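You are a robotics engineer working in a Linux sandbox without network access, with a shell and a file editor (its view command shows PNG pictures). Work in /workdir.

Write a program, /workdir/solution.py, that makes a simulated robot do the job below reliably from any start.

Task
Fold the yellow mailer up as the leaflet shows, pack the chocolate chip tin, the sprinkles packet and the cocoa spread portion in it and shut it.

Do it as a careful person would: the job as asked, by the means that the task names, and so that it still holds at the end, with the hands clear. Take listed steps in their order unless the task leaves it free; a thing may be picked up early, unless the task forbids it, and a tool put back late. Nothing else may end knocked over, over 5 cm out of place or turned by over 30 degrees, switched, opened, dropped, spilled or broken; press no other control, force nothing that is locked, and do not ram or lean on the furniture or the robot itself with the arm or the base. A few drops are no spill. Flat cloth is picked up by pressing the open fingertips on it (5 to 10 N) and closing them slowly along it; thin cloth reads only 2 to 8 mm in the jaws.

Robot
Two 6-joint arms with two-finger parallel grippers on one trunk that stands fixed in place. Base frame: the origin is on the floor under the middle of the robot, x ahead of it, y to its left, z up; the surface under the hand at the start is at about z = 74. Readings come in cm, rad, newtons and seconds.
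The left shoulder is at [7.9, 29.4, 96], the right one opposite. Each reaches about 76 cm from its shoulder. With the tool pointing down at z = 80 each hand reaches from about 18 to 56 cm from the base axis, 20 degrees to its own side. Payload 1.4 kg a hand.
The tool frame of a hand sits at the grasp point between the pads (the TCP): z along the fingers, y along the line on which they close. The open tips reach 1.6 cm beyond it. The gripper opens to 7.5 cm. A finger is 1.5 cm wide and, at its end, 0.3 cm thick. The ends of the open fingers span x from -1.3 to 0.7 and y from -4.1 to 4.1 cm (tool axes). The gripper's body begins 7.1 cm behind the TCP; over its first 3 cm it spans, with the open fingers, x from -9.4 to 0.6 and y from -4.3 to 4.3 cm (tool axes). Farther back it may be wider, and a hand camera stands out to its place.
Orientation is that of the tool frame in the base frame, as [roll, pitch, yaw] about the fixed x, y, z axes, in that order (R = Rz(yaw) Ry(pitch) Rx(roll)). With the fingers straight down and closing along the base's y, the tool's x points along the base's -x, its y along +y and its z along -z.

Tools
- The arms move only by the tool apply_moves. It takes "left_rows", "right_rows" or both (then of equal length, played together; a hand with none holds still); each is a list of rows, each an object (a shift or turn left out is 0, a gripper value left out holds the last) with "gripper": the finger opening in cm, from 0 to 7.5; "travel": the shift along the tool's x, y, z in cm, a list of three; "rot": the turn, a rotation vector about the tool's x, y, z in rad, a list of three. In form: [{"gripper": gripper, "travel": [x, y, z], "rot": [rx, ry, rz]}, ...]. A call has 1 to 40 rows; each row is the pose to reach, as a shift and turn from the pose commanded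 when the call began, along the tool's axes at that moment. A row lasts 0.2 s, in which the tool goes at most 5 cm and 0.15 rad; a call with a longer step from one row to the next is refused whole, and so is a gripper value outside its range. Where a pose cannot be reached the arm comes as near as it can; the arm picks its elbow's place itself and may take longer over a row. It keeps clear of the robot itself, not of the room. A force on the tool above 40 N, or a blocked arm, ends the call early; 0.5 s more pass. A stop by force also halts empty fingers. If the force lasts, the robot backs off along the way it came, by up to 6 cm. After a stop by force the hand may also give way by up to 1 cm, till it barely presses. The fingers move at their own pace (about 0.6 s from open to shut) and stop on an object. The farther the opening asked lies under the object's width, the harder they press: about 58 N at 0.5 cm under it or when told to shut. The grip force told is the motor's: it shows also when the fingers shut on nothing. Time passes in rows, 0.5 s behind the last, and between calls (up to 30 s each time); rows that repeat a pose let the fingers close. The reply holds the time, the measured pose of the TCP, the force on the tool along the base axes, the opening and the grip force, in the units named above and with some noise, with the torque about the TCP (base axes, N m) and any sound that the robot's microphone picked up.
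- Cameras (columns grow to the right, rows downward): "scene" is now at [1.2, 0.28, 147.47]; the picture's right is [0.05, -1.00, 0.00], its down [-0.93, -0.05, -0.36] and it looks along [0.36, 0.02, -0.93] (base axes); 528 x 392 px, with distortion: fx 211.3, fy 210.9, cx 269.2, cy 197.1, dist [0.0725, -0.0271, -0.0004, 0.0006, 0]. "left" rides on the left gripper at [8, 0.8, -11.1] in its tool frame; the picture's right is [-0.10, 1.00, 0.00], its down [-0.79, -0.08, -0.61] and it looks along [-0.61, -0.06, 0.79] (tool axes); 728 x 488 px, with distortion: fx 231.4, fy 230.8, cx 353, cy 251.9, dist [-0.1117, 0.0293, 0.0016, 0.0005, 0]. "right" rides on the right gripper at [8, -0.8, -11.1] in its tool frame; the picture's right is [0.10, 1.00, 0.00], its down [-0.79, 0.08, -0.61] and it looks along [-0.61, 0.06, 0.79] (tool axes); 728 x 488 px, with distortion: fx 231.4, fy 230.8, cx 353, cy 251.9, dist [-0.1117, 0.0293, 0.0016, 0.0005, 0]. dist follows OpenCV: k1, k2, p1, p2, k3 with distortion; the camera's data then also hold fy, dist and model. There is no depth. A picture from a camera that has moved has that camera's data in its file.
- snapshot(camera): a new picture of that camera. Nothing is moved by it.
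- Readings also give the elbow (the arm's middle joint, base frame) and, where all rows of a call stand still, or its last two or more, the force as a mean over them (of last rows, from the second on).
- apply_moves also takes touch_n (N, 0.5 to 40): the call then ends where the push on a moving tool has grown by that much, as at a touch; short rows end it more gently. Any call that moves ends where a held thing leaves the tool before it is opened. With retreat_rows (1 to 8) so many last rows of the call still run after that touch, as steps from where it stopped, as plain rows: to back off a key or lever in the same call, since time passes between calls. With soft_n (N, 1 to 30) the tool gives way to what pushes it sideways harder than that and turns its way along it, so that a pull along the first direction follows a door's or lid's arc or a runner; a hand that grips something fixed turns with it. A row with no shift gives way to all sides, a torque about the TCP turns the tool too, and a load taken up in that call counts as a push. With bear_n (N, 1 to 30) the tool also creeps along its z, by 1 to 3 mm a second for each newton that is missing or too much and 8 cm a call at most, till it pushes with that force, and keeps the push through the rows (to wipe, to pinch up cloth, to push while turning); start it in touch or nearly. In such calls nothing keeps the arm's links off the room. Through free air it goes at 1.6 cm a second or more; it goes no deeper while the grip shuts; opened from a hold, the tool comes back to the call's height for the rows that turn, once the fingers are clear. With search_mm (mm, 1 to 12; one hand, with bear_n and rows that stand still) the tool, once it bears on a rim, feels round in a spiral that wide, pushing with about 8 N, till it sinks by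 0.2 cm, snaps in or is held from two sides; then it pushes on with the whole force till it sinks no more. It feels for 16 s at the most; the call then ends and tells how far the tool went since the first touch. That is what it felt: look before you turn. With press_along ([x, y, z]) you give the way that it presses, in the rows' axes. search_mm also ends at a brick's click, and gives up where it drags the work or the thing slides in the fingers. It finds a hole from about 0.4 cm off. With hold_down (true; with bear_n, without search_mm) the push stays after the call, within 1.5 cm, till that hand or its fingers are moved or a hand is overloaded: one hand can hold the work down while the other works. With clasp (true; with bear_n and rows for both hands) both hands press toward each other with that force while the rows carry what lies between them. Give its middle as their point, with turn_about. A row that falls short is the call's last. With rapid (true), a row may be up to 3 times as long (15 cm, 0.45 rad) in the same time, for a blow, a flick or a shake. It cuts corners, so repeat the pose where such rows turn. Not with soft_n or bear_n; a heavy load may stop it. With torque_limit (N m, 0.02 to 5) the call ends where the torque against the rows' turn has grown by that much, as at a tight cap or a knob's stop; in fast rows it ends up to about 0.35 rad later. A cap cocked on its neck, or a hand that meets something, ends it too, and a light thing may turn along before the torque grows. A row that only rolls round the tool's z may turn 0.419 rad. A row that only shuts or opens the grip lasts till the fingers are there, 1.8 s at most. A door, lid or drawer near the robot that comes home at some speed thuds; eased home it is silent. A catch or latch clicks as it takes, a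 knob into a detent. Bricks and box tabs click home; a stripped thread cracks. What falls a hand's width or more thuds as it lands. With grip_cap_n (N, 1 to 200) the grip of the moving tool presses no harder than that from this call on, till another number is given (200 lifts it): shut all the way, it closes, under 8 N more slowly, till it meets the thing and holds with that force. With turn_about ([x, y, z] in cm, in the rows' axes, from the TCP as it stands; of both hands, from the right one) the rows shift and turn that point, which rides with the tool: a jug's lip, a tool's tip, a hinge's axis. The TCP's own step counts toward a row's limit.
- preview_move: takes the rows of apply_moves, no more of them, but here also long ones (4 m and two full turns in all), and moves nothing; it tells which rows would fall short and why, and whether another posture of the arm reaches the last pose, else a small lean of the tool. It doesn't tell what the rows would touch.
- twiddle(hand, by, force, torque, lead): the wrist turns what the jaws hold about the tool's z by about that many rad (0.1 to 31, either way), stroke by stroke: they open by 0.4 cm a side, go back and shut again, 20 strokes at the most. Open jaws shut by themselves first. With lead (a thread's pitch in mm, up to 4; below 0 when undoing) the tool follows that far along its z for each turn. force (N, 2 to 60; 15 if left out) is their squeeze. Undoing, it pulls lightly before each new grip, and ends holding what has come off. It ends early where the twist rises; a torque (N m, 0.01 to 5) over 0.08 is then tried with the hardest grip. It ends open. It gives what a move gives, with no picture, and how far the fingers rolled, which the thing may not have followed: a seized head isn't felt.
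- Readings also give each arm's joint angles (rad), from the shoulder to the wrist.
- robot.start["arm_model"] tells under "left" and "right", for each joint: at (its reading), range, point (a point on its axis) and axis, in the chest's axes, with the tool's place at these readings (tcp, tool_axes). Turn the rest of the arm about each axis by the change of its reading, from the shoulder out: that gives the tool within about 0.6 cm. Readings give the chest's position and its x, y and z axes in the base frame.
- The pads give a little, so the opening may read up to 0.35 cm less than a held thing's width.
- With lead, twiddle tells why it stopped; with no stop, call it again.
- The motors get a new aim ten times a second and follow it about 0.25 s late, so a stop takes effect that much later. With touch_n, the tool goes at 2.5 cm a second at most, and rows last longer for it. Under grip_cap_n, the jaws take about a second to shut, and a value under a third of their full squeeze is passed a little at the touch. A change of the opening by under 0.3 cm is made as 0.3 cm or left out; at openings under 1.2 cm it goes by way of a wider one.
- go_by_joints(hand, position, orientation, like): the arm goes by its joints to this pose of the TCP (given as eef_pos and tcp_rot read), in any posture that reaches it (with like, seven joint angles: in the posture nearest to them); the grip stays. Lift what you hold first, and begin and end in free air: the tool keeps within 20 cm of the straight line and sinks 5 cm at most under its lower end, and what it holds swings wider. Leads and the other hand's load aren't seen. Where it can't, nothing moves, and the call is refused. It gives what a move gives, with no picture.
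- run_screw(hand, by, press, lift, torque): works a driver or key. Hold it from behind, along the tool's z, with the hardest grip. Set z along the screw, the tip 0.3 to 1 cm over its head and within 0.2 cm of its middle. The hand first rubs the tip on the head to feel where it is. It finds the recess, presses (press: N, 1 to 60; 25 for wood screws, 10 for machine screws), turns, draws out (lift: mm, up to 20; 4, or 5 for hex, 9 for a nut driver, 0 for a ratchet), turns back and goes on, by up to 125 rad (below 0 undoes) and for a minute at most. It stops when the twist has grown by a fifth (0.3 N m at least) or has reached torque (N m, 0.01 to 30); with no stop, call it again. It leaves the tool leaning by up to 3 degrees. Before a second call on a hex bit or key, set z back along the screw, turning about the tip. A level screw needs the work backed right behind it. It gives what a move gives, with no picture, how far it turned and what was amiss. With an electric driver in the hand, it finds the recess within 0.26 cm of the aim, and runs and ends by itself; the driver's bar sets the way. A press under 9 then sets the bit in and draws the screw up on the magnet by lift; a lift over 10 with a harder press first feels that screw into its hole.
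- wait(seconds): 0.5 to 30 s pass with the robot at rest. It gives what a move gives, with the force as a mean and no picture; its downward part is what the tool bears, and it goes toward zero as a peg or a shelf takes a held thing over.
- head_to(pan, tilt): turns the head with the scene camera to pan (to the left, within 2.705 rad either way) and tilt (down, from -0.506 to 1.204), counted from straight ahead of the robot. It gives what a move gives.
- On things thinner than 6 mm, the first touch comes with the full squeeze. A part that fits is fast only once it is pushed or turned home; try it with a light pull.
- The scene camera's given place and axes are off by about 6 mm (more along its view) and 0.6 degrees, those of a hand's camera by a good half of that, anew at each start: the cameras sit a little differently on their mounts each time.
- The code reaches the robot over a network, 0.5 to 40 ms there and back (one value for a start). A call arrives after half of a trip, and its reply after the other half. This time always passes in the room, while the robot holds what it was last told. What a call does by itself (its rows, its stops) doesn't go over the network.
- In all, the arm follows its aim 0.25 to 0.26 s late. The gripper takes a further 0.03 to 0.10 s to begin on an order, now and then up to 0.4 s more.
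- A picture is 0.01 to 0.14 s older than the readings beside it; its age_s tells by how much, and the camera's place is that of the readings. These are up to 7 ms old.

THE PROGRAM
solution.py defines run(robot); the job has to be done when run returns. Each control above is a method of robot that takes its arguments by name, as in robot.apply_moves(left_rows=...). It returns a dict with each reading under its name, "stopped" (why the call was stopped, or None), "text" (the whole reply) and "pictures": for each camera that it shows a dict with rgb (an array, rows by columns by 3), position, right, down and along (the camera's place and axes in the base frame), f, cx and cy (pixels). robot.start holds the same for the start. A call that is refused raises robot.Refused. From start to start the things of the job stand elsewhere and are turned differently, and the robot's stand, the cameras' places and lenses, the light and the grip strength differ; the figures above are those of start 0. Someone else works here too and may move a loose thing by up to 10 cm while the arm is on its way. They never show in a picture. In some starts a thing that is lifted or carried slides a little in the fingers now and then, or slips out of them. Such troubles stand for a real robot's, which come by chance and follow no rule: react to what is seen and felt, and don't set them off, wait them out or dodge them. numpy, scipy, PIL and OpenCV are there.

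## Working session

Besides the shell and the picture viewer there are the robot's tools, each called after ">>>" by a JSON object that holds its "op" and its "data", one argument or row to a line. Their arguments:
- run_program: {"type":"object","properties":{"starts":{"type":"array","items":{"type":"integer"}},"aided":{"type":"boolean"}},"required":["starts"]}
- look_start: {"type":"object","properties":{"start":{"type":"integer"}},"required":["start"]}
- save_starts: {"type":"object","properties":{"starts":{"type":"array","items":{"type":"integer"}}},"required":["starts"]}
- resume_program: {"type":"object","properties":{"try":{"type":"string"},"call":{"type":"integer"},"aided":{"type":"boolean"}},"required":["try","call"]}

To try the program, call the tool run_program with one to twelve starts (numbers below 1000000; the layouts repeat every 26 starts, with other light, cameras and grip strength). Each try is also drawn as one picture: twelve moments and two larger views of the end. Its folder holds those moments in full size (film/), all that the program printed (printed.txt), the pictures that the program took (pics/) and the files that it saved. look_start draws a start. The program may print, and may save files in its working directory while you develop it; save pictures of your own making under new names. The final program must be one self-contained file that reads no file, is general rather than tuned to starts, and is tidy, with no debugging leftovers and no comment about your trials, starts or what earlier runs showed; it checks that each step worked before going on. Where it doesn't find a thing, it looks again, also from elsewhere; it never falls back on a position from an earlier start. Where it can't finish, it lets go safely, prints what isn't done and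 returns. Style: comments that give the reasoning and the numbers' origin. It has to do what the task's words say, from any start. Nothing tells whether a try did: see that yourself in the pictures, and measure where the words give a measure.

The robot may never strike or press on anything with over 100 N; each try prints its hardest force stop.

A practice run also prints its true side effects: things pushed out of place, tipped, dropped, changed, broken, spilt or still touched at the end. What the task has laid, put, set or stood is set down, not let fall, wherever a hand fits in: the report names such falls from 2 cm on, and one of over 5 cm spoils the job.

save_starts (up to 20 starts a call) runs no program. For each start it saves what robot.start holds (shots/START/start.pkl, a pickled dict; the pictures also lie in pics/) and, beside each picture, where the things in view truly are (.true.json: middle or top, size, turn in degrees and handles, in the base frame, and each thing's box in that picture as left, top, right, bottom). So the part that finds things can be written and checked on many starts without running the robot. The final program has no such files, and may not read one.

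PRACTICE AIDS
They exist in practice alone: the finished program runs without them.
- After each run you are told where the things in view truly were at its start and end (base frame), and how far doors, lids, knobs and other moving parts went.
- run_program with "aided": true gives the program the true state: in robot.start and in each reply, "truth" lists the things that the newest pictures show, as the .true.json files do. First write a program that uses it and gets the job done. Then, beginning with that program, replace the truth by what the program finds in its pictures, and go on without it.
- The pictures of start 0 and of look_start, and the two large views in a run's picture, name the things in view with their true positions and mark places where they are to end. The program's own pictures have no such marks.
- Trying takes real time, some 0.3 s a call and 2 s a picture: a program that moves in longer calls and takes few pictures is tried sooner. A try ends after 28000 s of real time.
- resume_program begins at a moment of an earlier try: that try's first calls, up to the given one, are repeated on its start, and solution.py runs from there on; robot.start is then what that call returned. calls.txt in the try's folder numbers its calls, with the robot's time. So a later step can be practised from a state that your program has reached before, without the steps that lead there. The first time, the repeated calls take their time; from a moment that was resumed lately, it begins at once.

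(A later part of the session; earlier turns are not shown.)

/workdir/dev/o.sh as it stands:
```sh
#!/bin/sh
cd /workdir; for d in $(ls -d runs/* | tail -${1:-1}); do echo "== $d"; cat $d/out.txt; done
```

>>> {"op": "run_program", "data": {
  "starts": [9,14,16,17,1,25],
  "aided": true
}}

```text
start 9: the program ran to its end; ended at 606 s after 295 calls; force stops 0; side effects: none; picture: runs/071_start9/film.png
truly, at the start (base frame, cm): yellow mailer middle [53.5, 5.2, 74.1], turned 39.0 degrees; chocolate chip tin middle [64.8, -13.2, 75.1], turned 2.0 degrees; yellow mailer inside top [53.2, 5.5, 74.2], turned 39.0 degrees; sprinkles packet middle [47.8, -22.1, 75.0], turned -26.0 degrees; cocoa spread portion middle [61.6, 29.9, 74.9], turned -148.0 degrees; yellow mailer left lid wing middle [34.0, 11.6, 74.1], turned to 0.0 degrees (shut 90.0, open 0.0); yellow mailer lid middle [42.6, 18.4, 74.1], turned to -0.0 degrees (shut 90.0, open 0.0); yellow mailer tuck flap middle [37.5, 24.8, 74.1], turned to 0.0 degrees (shut 90.0, open 0.0); yellow mailer left inner wall middle [38.7, -6.8, 74.1], turned to -0.0 degrees (shut 90.0, open 0.0); yellow mailer back wall middle [48.0, 11.9, 74.1], turned to -0.0 degrees (shut 90.0, open 0.0); yellow mailer left wall top middle [41.2, -4.8, 74.1], turned to -0.0 degrees (shut 90.0, open 0.0); yellow mailer left back ear middle [39.0, 4.2, 74.1], turned to 0.0 degrees (shut 90.0, open 0.0); yellow mailer left front ear middle [49.6, -8.8, 74.1], turned to -0.0 degrees (shut 90.0, open 0.0); yellow mailer left outer wall middle [43.7, -2.8, 74.1], turned to -0.0 degrees (shut 90.0, open 0.0); yellow mailer right lid wing middle [51.1, 25.5, 74.1], turned to 0.0 degrees (shut 90.0, open 0.0);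 yellow mailer right back ear middle [57.3, 19.2, 74.1], turned to 0.0 degrees (shut 90.0, open 0.0)
truly, at the end (base frame, cm): yellow mailer middle [44.6, -0.7, 74.1], turned -94.0 degrees; chocolate chip tin middle [47.8, -41.1, 75.1], turned -13.0 degrees; yellow mailer inside top [45.0, -0.7, 74.2], turned -94.0 degrees; sprinkles packet middle [59.5, -40.8, 75.0], turned -105.0 degrees; cocoa spread portion middle [47.0, 41.3, 74.9], turned -74.0 degrees; yellow mailer right inner wall middle [43.3, -19.7, 74.3], turned to 0.8 degrees (shut 90.0, open 0.0); yellow mailer left inner wall middle [45.8, 18.3, 74.6], turned to -0.2 degrees (shut 90.0, open 0.0); yellow mailer right wall top middle [43.5, -16.5, 74.2], turned to 0.8 degrees (shut 90.0, open 0.0); yellow mailer right lid wing middle [52.1, -12.2, 85.4], turned to -1.9 degrees (shut 90.0, open 0.0); yellow mailer left wall top middle [45.6, 15.1, 74.5], turned to -0.5 degrees (shut 90.0, open 0.0); yellow mailer right outer wall middle [43.8, -13.3, 74.1], turned to 0.5 degrees (shut 90.0, open 0.0); yellow mailer right front ear middle [40.6, -9.8, 77.2], turned to 90.8 degrees (shut 90.0, open 0.0); yellow mailer left front ear middle [41.8, 8.9, 77.2], turned to 88.9 degrees (shut 90.0, open 0.0); yellow mailer left outer wall middle [45.4, 11.9, 74.3], turned to 3.4 degrees (shut 90.0, open 0.0); yellow mailer right back ear middle [47.8, -10.3, 77.4], turned to 88.8 degrees (shut 90.0, open 0.0); yellow mailer left lid wing middle [53.5, 9.7, 85.4], turned to 0.2 degrees (shut 90.0, open 0.0)
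truly, parts that move: yellow mailer left lid wing turns from 90 (shut) to 0 (open) degrees: 0 at the start, 0 to 0.2 on the way, 0.2 at the end; yellow mailer lid turns from 90 (shut) to 0 (open) degrees: -0 at the start, -1.3 to 10.1 on the way, -0.6 at the end; yellow mailer tuck flap turns from 90 (shut) to 0 (open) degrees: 0 at the start, 0 to 3.3 on the way, 0.3 at the end; yellow mailer left inner wall turns from 90 (shut) to 0 (open) degrees: -0 at the start, -0.4 to 10.4 on the way, -0.2 at the end; yellow mailer back wall turns from 90 (shut) to 0 (open) degrees: -0 at the start, -0.4 to 148 on the way, 77.5 at the end; yellow mailer left wall top turns from 90 (shut) to 0 (open) degrees: -0 at the start, -0.7 to 11 on the way, -0.5 at the end; yellow mailer left back ear turns from 90 (shut) to 0 (open) degrees: 0 at the start, -5.3 to 152.8 on the way, 87.1 at the end; yellow mailer left front ear turns from 90 (shut) to 0 (open) degrees: -0 at the start, -7.5 to 155.5 on the way, 88.9 at the end

start 14: the program ran to its end; ended at 579 s after 280 calls; force stops 0; side effects: none; picture: runs/071_start14/film.png
truly, at the start (base frame, cm): yellow mailer middle [41.3, 7.1, 74.1], turned -93.0 degrees; chocolate chip tin middle [46.7, -20.6, 75.1], turned -16.0 degrees; yellow mailer inside top [41.7, 7.0, 74.2], turned -93.0 degrees; sprinkles packet middle [63.5, -26.5, 75.0], turned 45.0 degrees; cocoa spread portion middle [65.9, 34.0, 74.9], turned 125.0 degrees; yellow mailer left front ear middle [33.4, 19.2, 74.1], turned to -0.0 degrees (shut 90.0, open 0.0); yellow mailer left outer wall middle [41.9, 19.6, 74.1], turned to -0.0 degrees (shut 90.0, open 0.0); yellow mailer left wall top middle [42.0, 22.9, 74.1], turned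 to 0.0 degrees (shut 90.0, open 0.0); yellow mailer left inner wall middle [42.2, 26.1, 74.1], turned to 0.0 degrees (shut 90.0, open 0.0); yellow mailer front wall middle [32.8, 7.4, 74.1], turned to 0.0 degrees (shut 90.0, open 0.0); yellow mailer right front ear middle [32.4, -4.4, 74.1], turned to -0.0 degrees (shut 90.0, open 0.0); yellow mailer right inner wall middle [40.5, -11.9, 74.1], turned to 0.0 degrees (shut 90.0, open 0.0); yellow mailer right wall top middle [40.6, -8.8, 74.1], turned to 0.0 degrees (shut 90.0, open 0.0); yellow mailer right outer wall middle [40.8, -5.5, 74.1], turned to -0.0 degrees (shut 90.0, open 0.0); yellow mailer left back ear middle [50.3, 18.5, 74.1], turned to 0.0 degrees (shut 90.0, open 0.0); yellow mailer back wall middle [49.9, 6.7, 74.1], turned to -0.0 degrees (shut 90.0, open 0.0)
truly, at the end (base frame, cm): yellow mailer middle [41.5, -1.1, 74.1], turned -95.0 degrees; chocolate chip tin middle [46.2, -41.7, 75.1], turned -30.0 degrees; yellow mailer inside top [41.9, -1.1, 74.2], turned -95.0 degrees; sprinkles packet middle [37.0, -41.5, 75.0], turned 75.0 degrees; cocoa spread portion middle [46.1, 40.9, 74.9], turned 105.0 degrees; yellow mailer right inner wall middle [40.0, -20.0, 74.3], turned to 0.9 degrees (shut 90.0, open 0.0); yellow mailer left inner wall middle [43.0, 17.9, 74.6], turned to -0.2 degrees (shut 90.0, open 0.0); yellow mailer right wall top middle [40.3, -16.8, 74.1], turned to 0.9 degrees (shut 90.0, open 0.0); yellow mailer right lid wing middle [48.6, -12.6, 85.5], turned to 0.7 degrees (shut 90.0, open 0.0); yellow mailer left wall top middle [42.8, 14.7, 74.5], turned to -0.5 degrees (shut 90.0, open 0.0); yellow mailer right outer wall middle [40.6, -13.6, 74.1], turned to 0.4 degrees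 (shut 90.0, open 0.0); yellow mailer right front ear middle [37.4, -9.9, 77.2], turned to 94.0 degrees (shut 90.0, open 0.0); hand tracker middle [65.8, -50.5, 80.2], turned -90.0 degrees; yellow mailer left lid wing middle [50.3, 9.3, 85.5], turned to 0.2 degrees (shut 90.0, open 0.0); yellow mailer right back ear middle [44.5, -10.7, 77.4], turned to 89.4 degrees (shut 90.0, open 0.0); yellow mailer left front ear middle [38.9, 8.5, 77.2], turned to 89.5 degrees (shut 90.0, open 0.0)
truly, parts that move: yellow mailer left front ear turns from 90 (shut) to 0 (open) degrees: -0 at the start, -8 to 156.4 on the way, 89.5 at the end; yellow mailer left outer wall turns from 90 (shut) to 0 (open) degrees: -0 at the start, -0 to 18.2 on the way, 3.3 at the end; yellow mailer left wall top turns from 90 (shut) to 0 (open) degrees: 0 at the start, -0.7 to 11.2 on the way, -0.5 at the end; yellow mailer left inner wall turns from 90 (shut) to 0 (open) degrees: 0 at the start, -0.4 to 10.6 on the way, -0.2 at the end; yellow mailer front wall turns from 90 (shut) to 0 (open) degrees: 0 at the start, 0 to 141.7 on the way, 84.6 at the end; yellow mailer right front ear turns from 90 (shut) to 0 (open) degrees: -0 at the start, -8 to 164.3 on the way, 94 at the end; yellow mailer right inner wall turns from 90 (shut) to 0 (open) degrees: 0 at the start, 0 to 1 on the way, 0.9 at the end; yellow mailer right wall top turns from 90 (shut) to 0 (open) degrees: 0 at the start, -0.2 to 1.2 on the way, 0.9 at the end

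start 16: the program ran to its end; ended at 196 s after 100 calls; force stops 0; side effects: none; picture: runs/071_start16/film.png
truly, at the start (base frame, cm): yellow mailer middle [42.5, 21.3, 74.1], turned 95.0 degrees; chocolate chip tin middle [42.7, -26.1, 75.1], turned -81.0 degrees; yellow mailer inside top [42.1, 21.2, 74.2], turned 95.0 degrees; sprinkles packet middle [32.5, -20.2, 75.0], turned -63.0 degrees; cocoa spread portion middle [37.0, 50.2, 74.9], turned 142.0 degrees; yellow mailer left lid wing middle [26.3, 8.8, 74.1], turned to 0.0 degrees (shut 90.0, open 0.0); yellow mailer left back ear middle [35.2, 8.8, 74.1], turned to 0.0 degrees (shut 90.0, open 0.0); yellow mailer left inner wall middle [44.2, 2.3, 74.1], turned to 0.0 degrees (shut 90.0, open 0.0); yellow mailer right lid wing middle [24.4, 30.7, 74.1], turned to 0.0 degrees (shut 90.0, open 0.0); yellow mailer left wall top middle [43.9, 5.5, 74.1], turned to -0.0 degrees (shut 90.0, open 0.0); yellow mailer right back ear middle [33.1, 32.3, 74.1], turned to 0.0 degrees (shut 90.0, open 0.0); yellow mailer lid middle [25.5, 19.8, 74.1], turned to -0.0 degrees (shut 90.0, open 0.0); yellow mailer back wall middle [34.0, 20.5, 74.1], turned to -0.0 degrees (shut 90.0, open 0.0); yellow mailer left outer wall middle [43.6, 8.7, 74.1], turned to -0.0 degrees (shut 90.0, open 0.0); yellow mailer tuck flap middle [17.4, 19.0, 74.1], turned to -0.0 degrees (shut 90.0, open 0.0); yellow mailer right outer wall middle [41.4, 33.8, 74.1], turned to -0.0 degrees (shut 90.0, open 0.0)
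truly, at the end (base frame, cm): yellow mailer middle [35.8, 9.9, 74.1], turned -99.0 degrees; chocolate chip tin middle [46.4, -41.1, 75.1], turned -96.0 degrees; yellow mailer inside top [36.2, 9.9, 74.2], turned -99.0 degrees; sprinkles packet middle [36.3, -41.2, 75.0], turned -104.0 degrees; cocoa spread portion middle [37.0, 50.2, 74.9], turned 142.0 degrees; yellow mailer left inner wall middle [38.9, 28.7, 74.1], turned to 0.1 degrees (shut 90.0, open 0.0); yellow mailer left wall top middle [38.4, 25.6, 74.1], turned to -0.1 degrees (shut 90.0, open 0.0); yellow mailer left front ear middle [29.4, 23.0, 74.1], turned to 0.1 degrees (shut 90.0, open 0.0); yellow mailer left outer wall middle [37.9, 22.4, 74.1], turned to 0.0 degrees (shut 90.0, open 0.0); yellow mailer left back ear middle [46.1, 20.2, 74.1], turned to 0.1 degrees (shut 90.0, open 0.0); yellow mailer front wall middle [27.4, 11.3, 74.1], turned to 0.0 degrees (shut 90.0, open 0.0); hand tracker middle [60.8, -55.5, 80.2], turned -90.0 degrees; spacer ring middle [33.8, 76.0, 75.1], turned -90.0 degrees; yellow mailer left lid wing middle [54.6, 18.0, 74.1], turned to 0.1 degrees (shut 90.0, open 0.0); red tracker dock middle [60.8, -55.5, 76.9], turned -90.0 degrees; yellow mailer right inner wall middle [32.7, -8.8, 74.1], turned to 0.0 degrees (shut 90.0, open 0.0)
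truly, parts that move: yellow mailer left lid wing turns from 90 (shut) to 0 (open) degrees: 0 at the start, 0 to 0.1 on the way, 0.1 at the end; yellow mailer left back ear turns from 90 (shut) to 0 (open) degrees: 0 at the start, 0 to 0.1 on the way, 0.1 at the end; yellow mailer left inner wall turns from 90 (shut) to 0 (open) degrees: 0 at the start, 0 to 0.2 on the way, 0.1 at the end; yellow mailer right lid wing turns from 90 (shut) to 0 (open) degrees: 0 at the start, 0 to 0.1 on the way, 0 at the end; yellow mailer left wall top turns from 90 (shut) to 0 (open) degrees: -0 at the start, -0.1 to 0.2 on the way, -0.1 at the end; yellow mailer right back ear turns from 90 (shut) to 0 (open) degrees: 0 at the start, 0 to 0.1 on the way, 0.1 at the end; yellow mailer lid turns from 90 (shut) to 0 (open) degrees: -0 at the start, -0 to -0 on the way, 0 at the end; yellow mailer back wall turns from 90 (shut) to 0 (open) degrees: -0 at the start, -0 to -0 on the way, -0 at the end

start 17: the program ran to its end; ended at 559 s after 275 calls; force stops 0; side effects: none; picture: runs/071_start17/film.png
truly, at the start (base frame, cm): yellow mailer middle [43.0, -14.4, 74.1], turned -95.0 degrees; chocolate chip tin middle [68.0, -25.6, 75.3], turned 170.0 degrees; yellow mailer inside top [43.4, -14.5, 74.2], turned -95.0 degrees; sprinkles packet middle [57.2, -27.6, 75.2], turned 41.0 degrees; cocoa spread portion middle [46.2, 23.2, 74.9], turned 175.0 degrees; yellow mailer right front ear middle [33.6, -25.5, 74.1], turned to 0.0 degrees (shut 90.0, open 0.0); yellow mailer front wall middle [34.5, -13.7, 74.1], turned to -0.0 degrees (shut 90.0, open 0.0); yellow mailer right outer wall middle [42.0, -27.0, 74.1], turned to 0.0 degrees (shut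 90.0, open 0.0); yellow mailer right wall top middle [41.7, -30.2, 74.1], turned to -0.0 degrees (shut 90.0, open 0.0); yellow mailer left front ear middle [35.6, -2.0, 74.1], turned to -0.0 degrees (shut 90.0, open 0.0); yellow mailer right inner wall middle [41.4, -33.4, 74.1], turned to -0.0 degrees (shut 90.0, open 0.0); yellow mailer left inner wall middle [44.6, 4.5, 74.1], turned to -0.0 degrees (shut 90.0, open 0.0); yellow mailer right back ear middle [50.4, -26.9, 74.1], turned to 0.0 degrees (shut 90.0, open 0.0); yellow mailer left wall top middle [44.3, 1.3, 74.1], turned to -0.0 degrees (shut 90.0, open 0.0); yellow mailer left outer wall middle [44.1, -1.9, 74.1], turned to -0.0 degrees (shut 90.0, open 0.0); yellow mailer back wall middle [51.6, -15.2, 74.1], turned to -0.0 degrees (shut 90.0, open 0.0)
truly, at the end (base frame, cm): yellow mailer middle [41.5, -1.1, 74.1], turned -94.0 degrees; chocolate chip tin middle [53.1, -41.1, 75.1], turned 156.0 degrees; yellow mailer inside top [41.9, -1.1, 74.2], turned -94.0 degrees; sprinkles packet middle [45.7, -41.3, 75.0], turned 75.0 degrees; cocoa spread portion middle [46.3, 41.0, 74.9], turned -75.0 degrees; yellow mailer right inner wall middle [40.2, -20.1, 74.3], turned to 1.0 degrees (shut 90.0, open 0.0); spacer ring middle [38.8, 66.0, 75.1], turned -90.0 degrees; yellow mailer left inner wall middle [42.8, 17.9, 74.7], turned to -0.2 degrees (shut 90.0, open 0.0); yellow mailer right wall top middle [40.4, -16.9, 74.1], turned to 0.9 degrees (shut 90.0, open 0.0); yellow mailer right lid wing middle [48.9, -12.6, 85.4], turned to -5.3 degrees (shut 90.0, open 0.0); yellow mailer left wall top middle [42.6, 14.7, 74.5], turned to -0.5 degrees (shut 90.0, open 0.0); yellow mailer right outer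 wall middle [40.6, -13.7, 74.1], turned to 0.4 degrees (shut 90.0, open 0.0); yellow mailer right front ear middle [37.4, -10.2, 77.2], turned to 88.8 degrees (shut 90.0, open 0.0); spacer ring middle [38.8, 73.5, 75.1], turned -90.0 degrees; yellow mailer left lid wing middle [50.2, 9.3, 85.5], turned to 0.1 degrees (shut 90.0, open 0.0); yellow mailer right back ear middle [44.6, -10.9, 77.4], turned to 85.8 degrees (shut 90.0, open 0.0)
truly, parts that move: yellow mailer right front ear turns from 90 (shut) to 0 (open) degrees: 0 at the start, -8.2 to 155.9 on the way, 88.8 at the end; yellow mailer front wall turns from 90 (shut) to 0 (open) degrees: -0 at the start, -0 to 141.8 on the way, 84.7 at the end; yellow mailer right outer wall turns from 90 (shut) to 0 (open) degrees: 0 at the start, -2.2 to 0.9 on the way, 0.4 at the end; yellow mailer right wall top turns from 90 (shut) to 0 (open) degrees: -0 at the start, -0.2 to 1.2 on the way, 0.9 at the end; yellow mailer left front ear turns from 90 (shut) to 0 (open) degrees: -0 at the start, -8.2 to 154.7 on the way, 88.4 at the end; yellow mailer right inner wall turns from 90 (shut) to 0 (open) degrees: -0 at the start, -0 to 1.2 on the way, 1 at the end; yellow mailer left inner wall turns from 90 (shut) to 0 (open) degrees: -0 at the start, -0.4 to 10 on the way, -0.2 at the end; yellow mailer right back ear turns from 90 (shut) to 0 (open) degrees: 0 at the start, -14.7 to 150.2 on the way, 85.8 at the end

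start 1: the program ran to its end; ended at 275 s after 146 calls; force stops 0; side effects: none; picture: runs/071_start1/film.png
truly, at the start (base frame, cm): yellow mailer middle [51.1, 4.6, 74.1], turned 4.0 degrees; chocolate chip tin middle [41.0, -24.5, 75.1], turned -114.0 degrees; yellow mailer inside top [51.1, 5.0, 74.2], turned 4.0 degrees; sprinkles packet middle [58.6, -29.4, 75.0], turned 90.0 degrees; cocoa spread portion middle [32.9, 36.1, 74.9], turned 59.0 degrees; yellow mailer left back ear middle [38.7, 12.1, 74.1], turned to 0.0 degrees (shut 90.0, open 0.0); yellow mailer left lid wing middle [38.8, 21.0, 74.1], turned to 0.0 degrees (shut 90.0, open 0.0); yellow mailer left inner wall middle [32.1, 3.2, 74.1], turned to 0.0 degrees (shut 90.0, open 0.0); yellow mailer left wall top middle [35.3, 3.4, 74.1], turned to 0.0 degrees (shut 90.0, open 0.0); yellow mailer left outer wall middle [38.5, 3.6, 74.1], turned to -0.0 degrees (shut 90.0, open 0.0); yellow mailer back wall middle [50.4, 13.2, 74.1], turned to -0.0 degrees (shut 90.0, open 0.0); yellow mailer lid middle [49.8, 21.6, 74.1], turned to -0.0 degrees (shut 90.0, open 0.0); yellow mailer left front ear middle [40.0, -4.7, 74.1], turned to -0.0 degrees (shut 90.0, open 0.0); hand tracker middle [60.8, -55.5, 80.2], turned -90.0 degrees; yellow mailer tuck flap middle [49.2, 29.8, 74.1], turned to -0.0 degrees (shut 90.0, open 0.0); red tracker dock middle [60.8, -55.5, 76.9], turned -90.0 degrees
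truly, at the end (base frame, cm): yellow mailer middle [41.0, 5.8, 74.1], turned -158.0 degrees; chocolate chip tin middle [45.9, -41.1, 75.1], turned -130.0 degrees; yellow mailer inside top [41.2, 5.5, 74.2], turned -158.0 degrees; sprinkles packet middle [35.4, -41.2, 75.0], turned 76.0 degrees; cocoa spread portion middle [45.9, 40.8, 74.9], turned 106.0 degrees; hand tracker middle [60.8, -55.5, 80.2], turned -90.0 degrees; yellow mailer right lid wing middle [37.3, -14.3, 74.1], turned to 1.0 degrees (shut 90.0, open 0.0); yellow mailer front wall middle [38.8, 11.3, 77.1], turned to 84.1 degrees (shut 90.0, open 0.0); yellow mailer left front ear middle [49.8, 15.7, 76.9], turned to -0.6 degrees (shut 90.0, open 0.0); red tracker dock middle [60.8, -55.5, 76.9], turned -90.0 degrees; yellow mailer tuck flap middle [50.5, -17.6, 74.1], turned to 0.0 degrees (shut 90.0, open 0.0); yellow mailer right front ear middle [27.9, 6.9, 76.9], turned to -0.6 degrees (shut 90.0, open 0.0); spacer ring middle [33.8, 76.0, 75.1], turned -90.0 degrees; yellow mailer right back ear middle [33.2, -6.4, 74.1], turned to 0.9 degrees (shut 90.0, open 0.0); yellow mailer lid middle [47.4, -10.0, 74.1], turned to 0.0 degrees (shut 90.0, open 0.0); yellow tracker dock middle [60.8, -67.5, 76.9], turned -90.0 degrees
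truly, parts that move: yellow mailer left back ear turns from 90 (shut) to 0 (open) degrees: 0 at the start, 0 to 0.2 on the way, 0.1 at the end; yellow mailer left lid wing turns from 90 (shut) to 0 (open) degrees: 0 at the start, 0 to 0.1 on the way, 0.1 at the end; yellow mailer left inner wall turns from 90 (shut) to 0 (open) degrees: 0 at the start, 0 to 0.1 on the way, 0.1 at the end; yellow mailer left wall top turns from 90 (shut) to 0 (open) degrees: 0 at the start, -0.1 to 0 on the way, -0.1 at the end; yellow mailer left outer wall turns from 90 (shut) to 0 (open) degrees: -0 at the start, -0 to 0.1 on the way, 0.1 at the end; yellow mailer back wall turns from 90 (shut) to 0 (open) degrees: -0 at the start, -0.1 to -0 on the way, -0 at the end; yellow mailer lid turns from 90 (shut) to 0 (open) degrees: -0 at the start, -0 to -0 on the way, 0 at the end; yellow mailer left front ear turns from 90 (shut) to 0 (open) degrees: -0 at the start, -7.9 to -0 on the way, -0.6 at the end

start 25: the program ran to its end; ended at 576 s after 272 calls; force stops 0; side effects: none; picture: runs/071_start25/film.png
truly, at the start (base frame, cm): yellow mailer middle [46.7, -7.3, 74.1], turned -121.0 degrees; chocolate chip tin middle [47.5, -47.1, 75.1], turned 67.0 degrees; yellow mailer inside top [47.1, -7.5, 74.2], turned -121.0 degrees; sprinkles packet middle [46.3, -35.1, 75.0], turned 145.0 degrees; cocoa spread portion middle [48.6, 24.7, 74.9], turned 15.0 degrees; yellow mailer front wall middle [39.4, -2.8, 74.1], turned to 0.0 degrees (shut 90.0, open 0.0); yellow mailer right front ear middle [33.4, -12.9, 74.1], turned to -0.0 degrees (shut 90.0, open 0.0); yellow mailer left front ear middle [45.7, 7.2, 74.1], turned to -0.0 degrees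 (shut 90.0, open 0.0); yellow mailer right outer wall middle [40.2, -18.0, 74.1], turned to -0.0 degrees (shut 90.0, open 0.0); yellow mailer left outer wall middle [53.3, 3.5, 74.1], turned to -0.0 degrees (shut 90.0, open 0.0); yellow mailer right wall top middle [38.5, -20.8, 74.1], turned to 0.0 degrees (shut 90.0, open 0.0); yellow mailer left wall top middle [55.0, 6.3, 74.1], turned to 0.0 degrees (shut 90.0, open 0.0); yellow mailer right inner wall middle [36.8, -23.5, 74.1], turned to 0.0 degrees (shut 90.0, open 0.0); yellow mailer left inner wall middle [56.6, 9.0, 74.1], turned to 0.0 degrees (shut 90.0, open 0.0); yellow mailer back wall middle [54.1, -11.7, 74.1], turned to -0.0 degrees (shut 90.0, open 0.0); yellow mailer right back ear middle [47.8, -21.7, 74.1], turned to 0.0 degrees (shut 90.0, open 0.0)
truly, at the end (base frame, cm): yellow mailer middle [41.1, -1.4, 74.1], turned -96.0 degrees; chocolate chip tin middle [47.5, -47.1, 75.1], turned 67.0 degrees; yellow mailer inside top [41.5, -1.5, 74.2], turned -96.0 degrees; sprinkles packet middle [38.9, -41.5, 75.0], turned 75.0 degrees; cocoa spread portion middle [48.4, 41.1, 74.9], turned 105.0 degrees; spacer ring middle [38.8, 61.0, 75.1], turned -90.0 degrees; yellow mailer right inner wall middle [39.1, -20.3, 74.3], turned to 0.9 degrees (shut 90.0, open 0.0); spacer ring middle [38.8, 68.5, 75.1], turned -90.0 degrees; yellow mailer right wall top middle [39.5, -17.2, 74.2], turned to 1.0 degrees (shut 90.0, open 0.0); yellow mailer left inner wall middle [43.1, 17.5, 74.6], turned to -0.2 degrees (shut 90.0, open 0.0); yellow mailer right lid wing middle [48.2, -13.2, 85.4], turned to -2.5 degrees (shut 90.0, open 0.0); yellow mailer right outer wall middle [39.8, -14.0, 74.1], turned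 to 0.4 degrees (shut 90.0, open 0.0); yellow mailer left wall top middle [42.8, 14.3, 74.4], turned to -0.5 degrees (shut 90.0, open 0.0); medium tier middle [51.3, 67.0, 75.5], turned -90.0 degrees; yellow mailer right front ear middle [36.8, -10.2, 77.2], turned to 93.8 degrees (shut 90.0, open 0.0); yellow mailer right back ear middle [43.9, -11.2, 77.4], turned to 88.2 degrees (shut 90.0, open 0.0)
truly, parts that move: yellow mailer front wall turns from 90 (shut) to 0 (open) degrees: 0 at the start, 0 to 141.3 on the way, 84.3 at the end; yellow mailer right front ear turns from 90 (shut) to 0 (open) degrees: -0 at the start, -7.1 to 164.2 on the way, 93.8 at the end; yellow mailer left front ear turns from 90 (shut) to 0 (open) degrees: -0 at the start, -7.1 to 151.4 on the way, 86.4 at the end; yellow mailer right outer wall turns from 90 (shut) to 0 (open) degrees: -0 at the start, -2.2 to 0.6 on the way, 0.4 at the end; yellow mailer left outer wall turns from 90 (shut) to 0 (open) degrees: -0 at the start, -0 to 17.4 on the way, 3.2 at the end; yellow mailer right wall top turns from 90 (shut) to 0 (open) degrees: 0 at the start, -0.2 to 1.3 on the way, 1 at the end; yellow mailer left wall top turns from 90 (shut) to 0 (open) degrees: 0 at the start, -0.7 to 10.8 on the way, -0.5 at the end; yellow mailer right inner wall turns from 90 (shut) to 0 (open) degrees: 0 at the start, 0 to 1 on the way, 0.9 at the end
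```

```bash
cd /workdir; sh dev/o.sh 6 | grep -vE "^(  File|Traceback|    (try|def|raise|self))" | sed -E 's/ (chocolate chip|packet|spread portion)//'
```

```text
== runs/071_start1
0 #22 t41 find blank and table (51.1,4.6)4 e0.5/0 
1 #39 t68 put tin aside (51.1,4.6)4 e0.5/0   at[45.9, -41.1, 75.1] -130.0 t0
2 #55 t95 put sprinkles aside (51.1,4.6)4 e0.6/0   at[35.4, -41.2, 75.0] 76.0 t0
3 #73 t123 put cocoa aside (51.1,4.6)4 e0.6/0   at[45.9, 40.8, 74.9] 106.0 t0
4 #115 t223 fold front wall up (35.6,-0.8)-86 e0.3/-0 front=84?
   TROUBLE #130 fold the back wall up the mailer is not where it was ['fold_back', 'carry', 'take_wall', 'look']
   AGAIN #137 fold the back wall up (41.0,5.8)-158 e0.3/-0 front=84
   TROUBLE #139 fold the back wall up the mailer is not where it was ['fold_back', 'carry', 'take_wall', 'look']
5 #146 t275 fold back wall up (41.0,5.8)-158 e0.4/0 front=84
<run_path>.Failed: the mailer is not where it was

== runs/071_start14
0 #22 t42 find blank and table (41.3,7.1)-93 e0.4/1 
1 #39 t70 put tin aside (41.3,7.1)-93 e0.4/1   at[46.2, -41.7, 75.1] -30.0 t0
2 #59 t103 put sprinkles aside (41.3,7.1)-93 e0.4/1   at[37.0, -41.5, 75.0] 75.0 t0
3 #77 t133 put cocoa aside (41.3,7.1)-93 e0.4/1   at[46.1, 40.9, 74.9] 105.0 t0
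4 #100 t191 fold front wall up (39.8,0.5)-91 e0.5/1 front=84?
5 #142 t293 fold back wall up (51.2,3.5)90 e0.5/0 front=84? be-=-6 back=88? be+=-6
6 #174 t350 turn front to robot (42.2,-0.2)-90 e0.4/-0 front=84? be-=-6? back=82? be+=-6?
   AGAIN #195 fold the right ears in (42.1,-0.7)-91 e0.4/-0 front=84? fe+=94 be-=-6? back=87? be+=22/26?
7 #211 t444 fold right ears in (41.7,-1.1)-92 e0.4/-0 front=84? fe+=94 be-=-6? back=63? be+=91
8 #232 t493 fold left ears in (41.3,-0.8)-92 e0.3/-0 fe-=90 front=85? fe+=94 be-=88/91? back=63? be+=90
   TROUBLE #248 roll and lock the left side the back wall leans out []
   AGAIN #256 roll and lock the left side (41.3,-0.9)-93 e0.3/-0 fe-=90/93 front=85? fe+=94 be-=88? back=78? be+=89?
   TROUBLE #272 roll and lock the left side the back wall leans out []
9 #280 t579 roll and lock left side (41.5,-1.1)-95 e0.4/1 fe-=90/93 front=85? fe+=94 be-=88? back=79? be+=89
<run_path>.Failed: the back wall leans out

== runs/071_start16
0 #22 t40 find blank and table (42.5,21.3)95 e0.5/-0 
1 #42 t69 put tin aside (42.5,21.3)95 e0.5/-0   at[46.4, -41.1, 75.1] -96.0 t0
2 #59 t97 put sprinkles aside (42.5,21.3)95 e0.5/-0   at[36.3, -41.2, 75.0] -104.0 t0
3 #59 t97 put cocoa aside (42.5,21.3)95 e0.5/-0   at[37.0, 50.2, 74.9] 142.0 t0
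   ! 79 None ["left hand out of reach, approached as far as the arm can: row 21 (row 21: the arm would meet the robot's body; short by 0.8 cm and 0.0 rad)"]
   TROUBLE #79 fold the front wall up an arm fell short of its path ['fold_front', 'bring_blank', 'slide', 'move']
   ! 81 None ["left hand out of reach, approached as far as the arm can: row 1 (row 1: the arm would meet the robot's body; short by 1.7 cm and 0.017 rad)"]
   AGAIN #87 fold the front wall up (37.7,12.8)-103 e7.3/-109 w-=0/119? o+=-0/42?
   ! 95 None ["left hand out of reach, approached as far as the arm can: row 14 (row 14: the arm would meet the robot's body; short by 0.3 cm and 0.0 rad)"]
   TROUBLE #95 fold the front wall up an arm fell short of its path ['fold_front', 'bring_blank', 'slide', 'move']
   ! 97 None ["left hand out of reach, approached as far as the arm can: row 1 (row 1: the arm would meet the robot's body; short by 1.6 cm and 0.017 rad)"]
   ! 100 None ['left hand out of reach, approached as far as the arm can: row 16 (row 16: joint 4 at its end (1 is at the shoulder); short by 0.6 cm and 0.017 rad)']
4 #100 t196 fold front wall up (35.8,9.9)-99 e4.8/-7 w-=0/119 o+=0/37?
<run_path>.Failed: an arm fell short of its path

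== runs/071_start17
0 #22 t41 find blank and table (43.0,-14.4)-95 e0.7/-0 w+=-0/123
1 #39 t69 put tin aside (43.0,-14.4)-95 e0.7/-0 w+=-0/125  at[53.1, -41.1, 75.1] 156.0 t0
2 #55 t96 put sprinkles aside (43.0,-14.4)-95 e0.7/-0   at[45.7, -41.3, 75.0] 75.0 t0
3 #71 t128 put cocoa aside (43.0,-14.4)-95 e0.7/-0   at[46.3, 41.0, 74.9] -75.0 t0
4 #92 t185 fold front wall up (40.3,-1.8)-89 e0.5/-0 front=84?
5 #137 t289 fold back wall up (52.3,3.5)90 e0.5/-0 front=84? back=87?
6 #169 t342 turn front to robot (42.8,0.0)-90 e0.6/-0 front=84? back=81?
   AGAIN #190 fold the right ears in (41.7,-0.9)-92 e0.6/0 fe+=89/92 front=84? be+=23/28? back=86? w+=-5
7 #206 t427 fold right ears in (41.5,-1.1)-92 e0.5/-0 fe+=89 front=84? be+=86/89? back=62? w+=-5
8 #227 t475 fold left ears in (41.3,-1.0)-92 e0.5/-0 fe+=89/92 front=85? fe-=89? be+=86/89 back=63? w+=-5 be-=87?
   TROUBLE #243 roll and lock the left side the back wall leans out []
   AGAIN #251 roll and lock the left side (41.4,-1.1)-93 e0.5/0 fe+=89 front=85? fe-=88? be+=86/89 back=78? w+=-5 be-=87?
   TROUBLE #267 roll and lock the left side the back wall leans out []
9 #275 t559 roll and lock left side (41.5,-1.1)-94 e0.5/-0 fe+=89 front=85? fe-=88? be+=86/89 back=78? w+=-5 be-=87?
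<run_path>.Failed: the back wall leans out

== runs/071_start25
0 #22 t44 find blank and table (46.7,-7.3)-121 e0.4/0 
1 #22 t44 put tin aside (46.7,-7.3)-121 e0.4/0   at[47.5, -47.1, 75.1] 67.0 t0
2 #40 t75 put sprinkles aside (46.7,-7.3)-121 e0.4/0   at[38.9, -41.5, 75.0] 75.0 t0
3 #60 t109 put cocoa aside (46.7,-7.3)-121 e0.4/0   at[48.4, 41.1, 74.9] 105.0 t0
4 #93 t191 fold front wall up (39.8,0.6)-91 e0.3/0 front=84?
5 #134 t292 fold back wall up (51.8,3.7)90 e0.4/0 front=84? back=87?
6 #166 t347 turn front to robot (42.1,-0.1)-90 e0.3/0 front=84? back=82?
   AGAIN #187 fold the right ears in (41.7,-1.1)-92 e0.3/0 front=84? fe+=94? back=87? be+=23/27?
7 #203 t440 fold right ears in (41.3,-1.3)-93 e0.3/0 front=84? fe+=94 back=62? be+=88?
8 #224 t490 fold left ears in (40.9,-1.2)-93 e0.3/0 front=84? fe+=94/98 fe-=87? back=63? be+=88 be-=86?
   TROUBLE #240 roll and lock the left side the back wall leans out []
   AGAIN #248 roll and lock the left side (41.1,-1.3)-95 e0.2/0 front=84? fe+=94 fe-=86/89? back=78? be+=88/91 be-=86?
   TROUBLE #264 roll and lock the left side the back wall leans out []
9 #272 t575 roll and lock left side (41.1,-1.4)-96 e0.3/0 front=84? fe+=94 fe-=86/89? back=78? be+=88 be-=86?
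<run_path>.Failed: the back wall leans out

== runs/071_start9
0 #22 t39 find blank and table (53.5,5.2)39 e1.0/-0 
1 #41 t68 put tin aside (53.5,5.2)39 e1.0/-0   at[47.8, -41.1, 75.1] -13.0 t0
2 #61 t101 put sprinkles aside (53.5,5.2)39 e1.0/-0   at[59.5, -40.8, 75.0] -105.0 t0
3 #77 t128 put cocoa aside (53.5,5.2)39 e1.1/0   at[47.0, 41.3, 74.9] -74.0 t0
4 #117 t225 fold front wall up (49.7,0.3)-88 e0.6/0 front=84?
5 #159 t326 fold back wall up (52.2,4.4)90 e0.5/0 back=88? be-=-5 be+=-5 front=84?
6 #189 t377 turn front to robot (45.2,0.1)-90 e0.7/1 back=80? be-=-5 be+=-5? front=84?
   AGAIN #210 fold the right ears in (44.4,-0.6)-91 e0.6/-0 back=86? be-=-5? be+=23/28 front=84? fe+=91
7 #226 t468 fold right ears in (44.2,-1.0)-92 e0.6/1 back=63? be-=-5? be+=89 front=84? fe+=91
8 #247 t520 fold left ears in (44.1,-0.7)-91 e0.7/-0 back=66? be-=87? fe-=89 be+=89 front=84? fe+=91/95
   TROUBLE #263 roll and lock the left side the back wall leans out []
   AGAIN #271 roll and lock the left side (44.6,-0.6)-93 e0.7/0 back=78? be-=87? fe-=89/92 be+=89/93 front=84? fe+=91
   TROUBLE #287 roll and lock the left side the back wall leans out []
9 #295 t606 roll and lock left side (44.6,-0.7)-94 e0.6/0 back=78? be-=87? fe-=89 be+=89/93 front=84? fe+=91
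<run_path>.Failed: the back wall leans out
```

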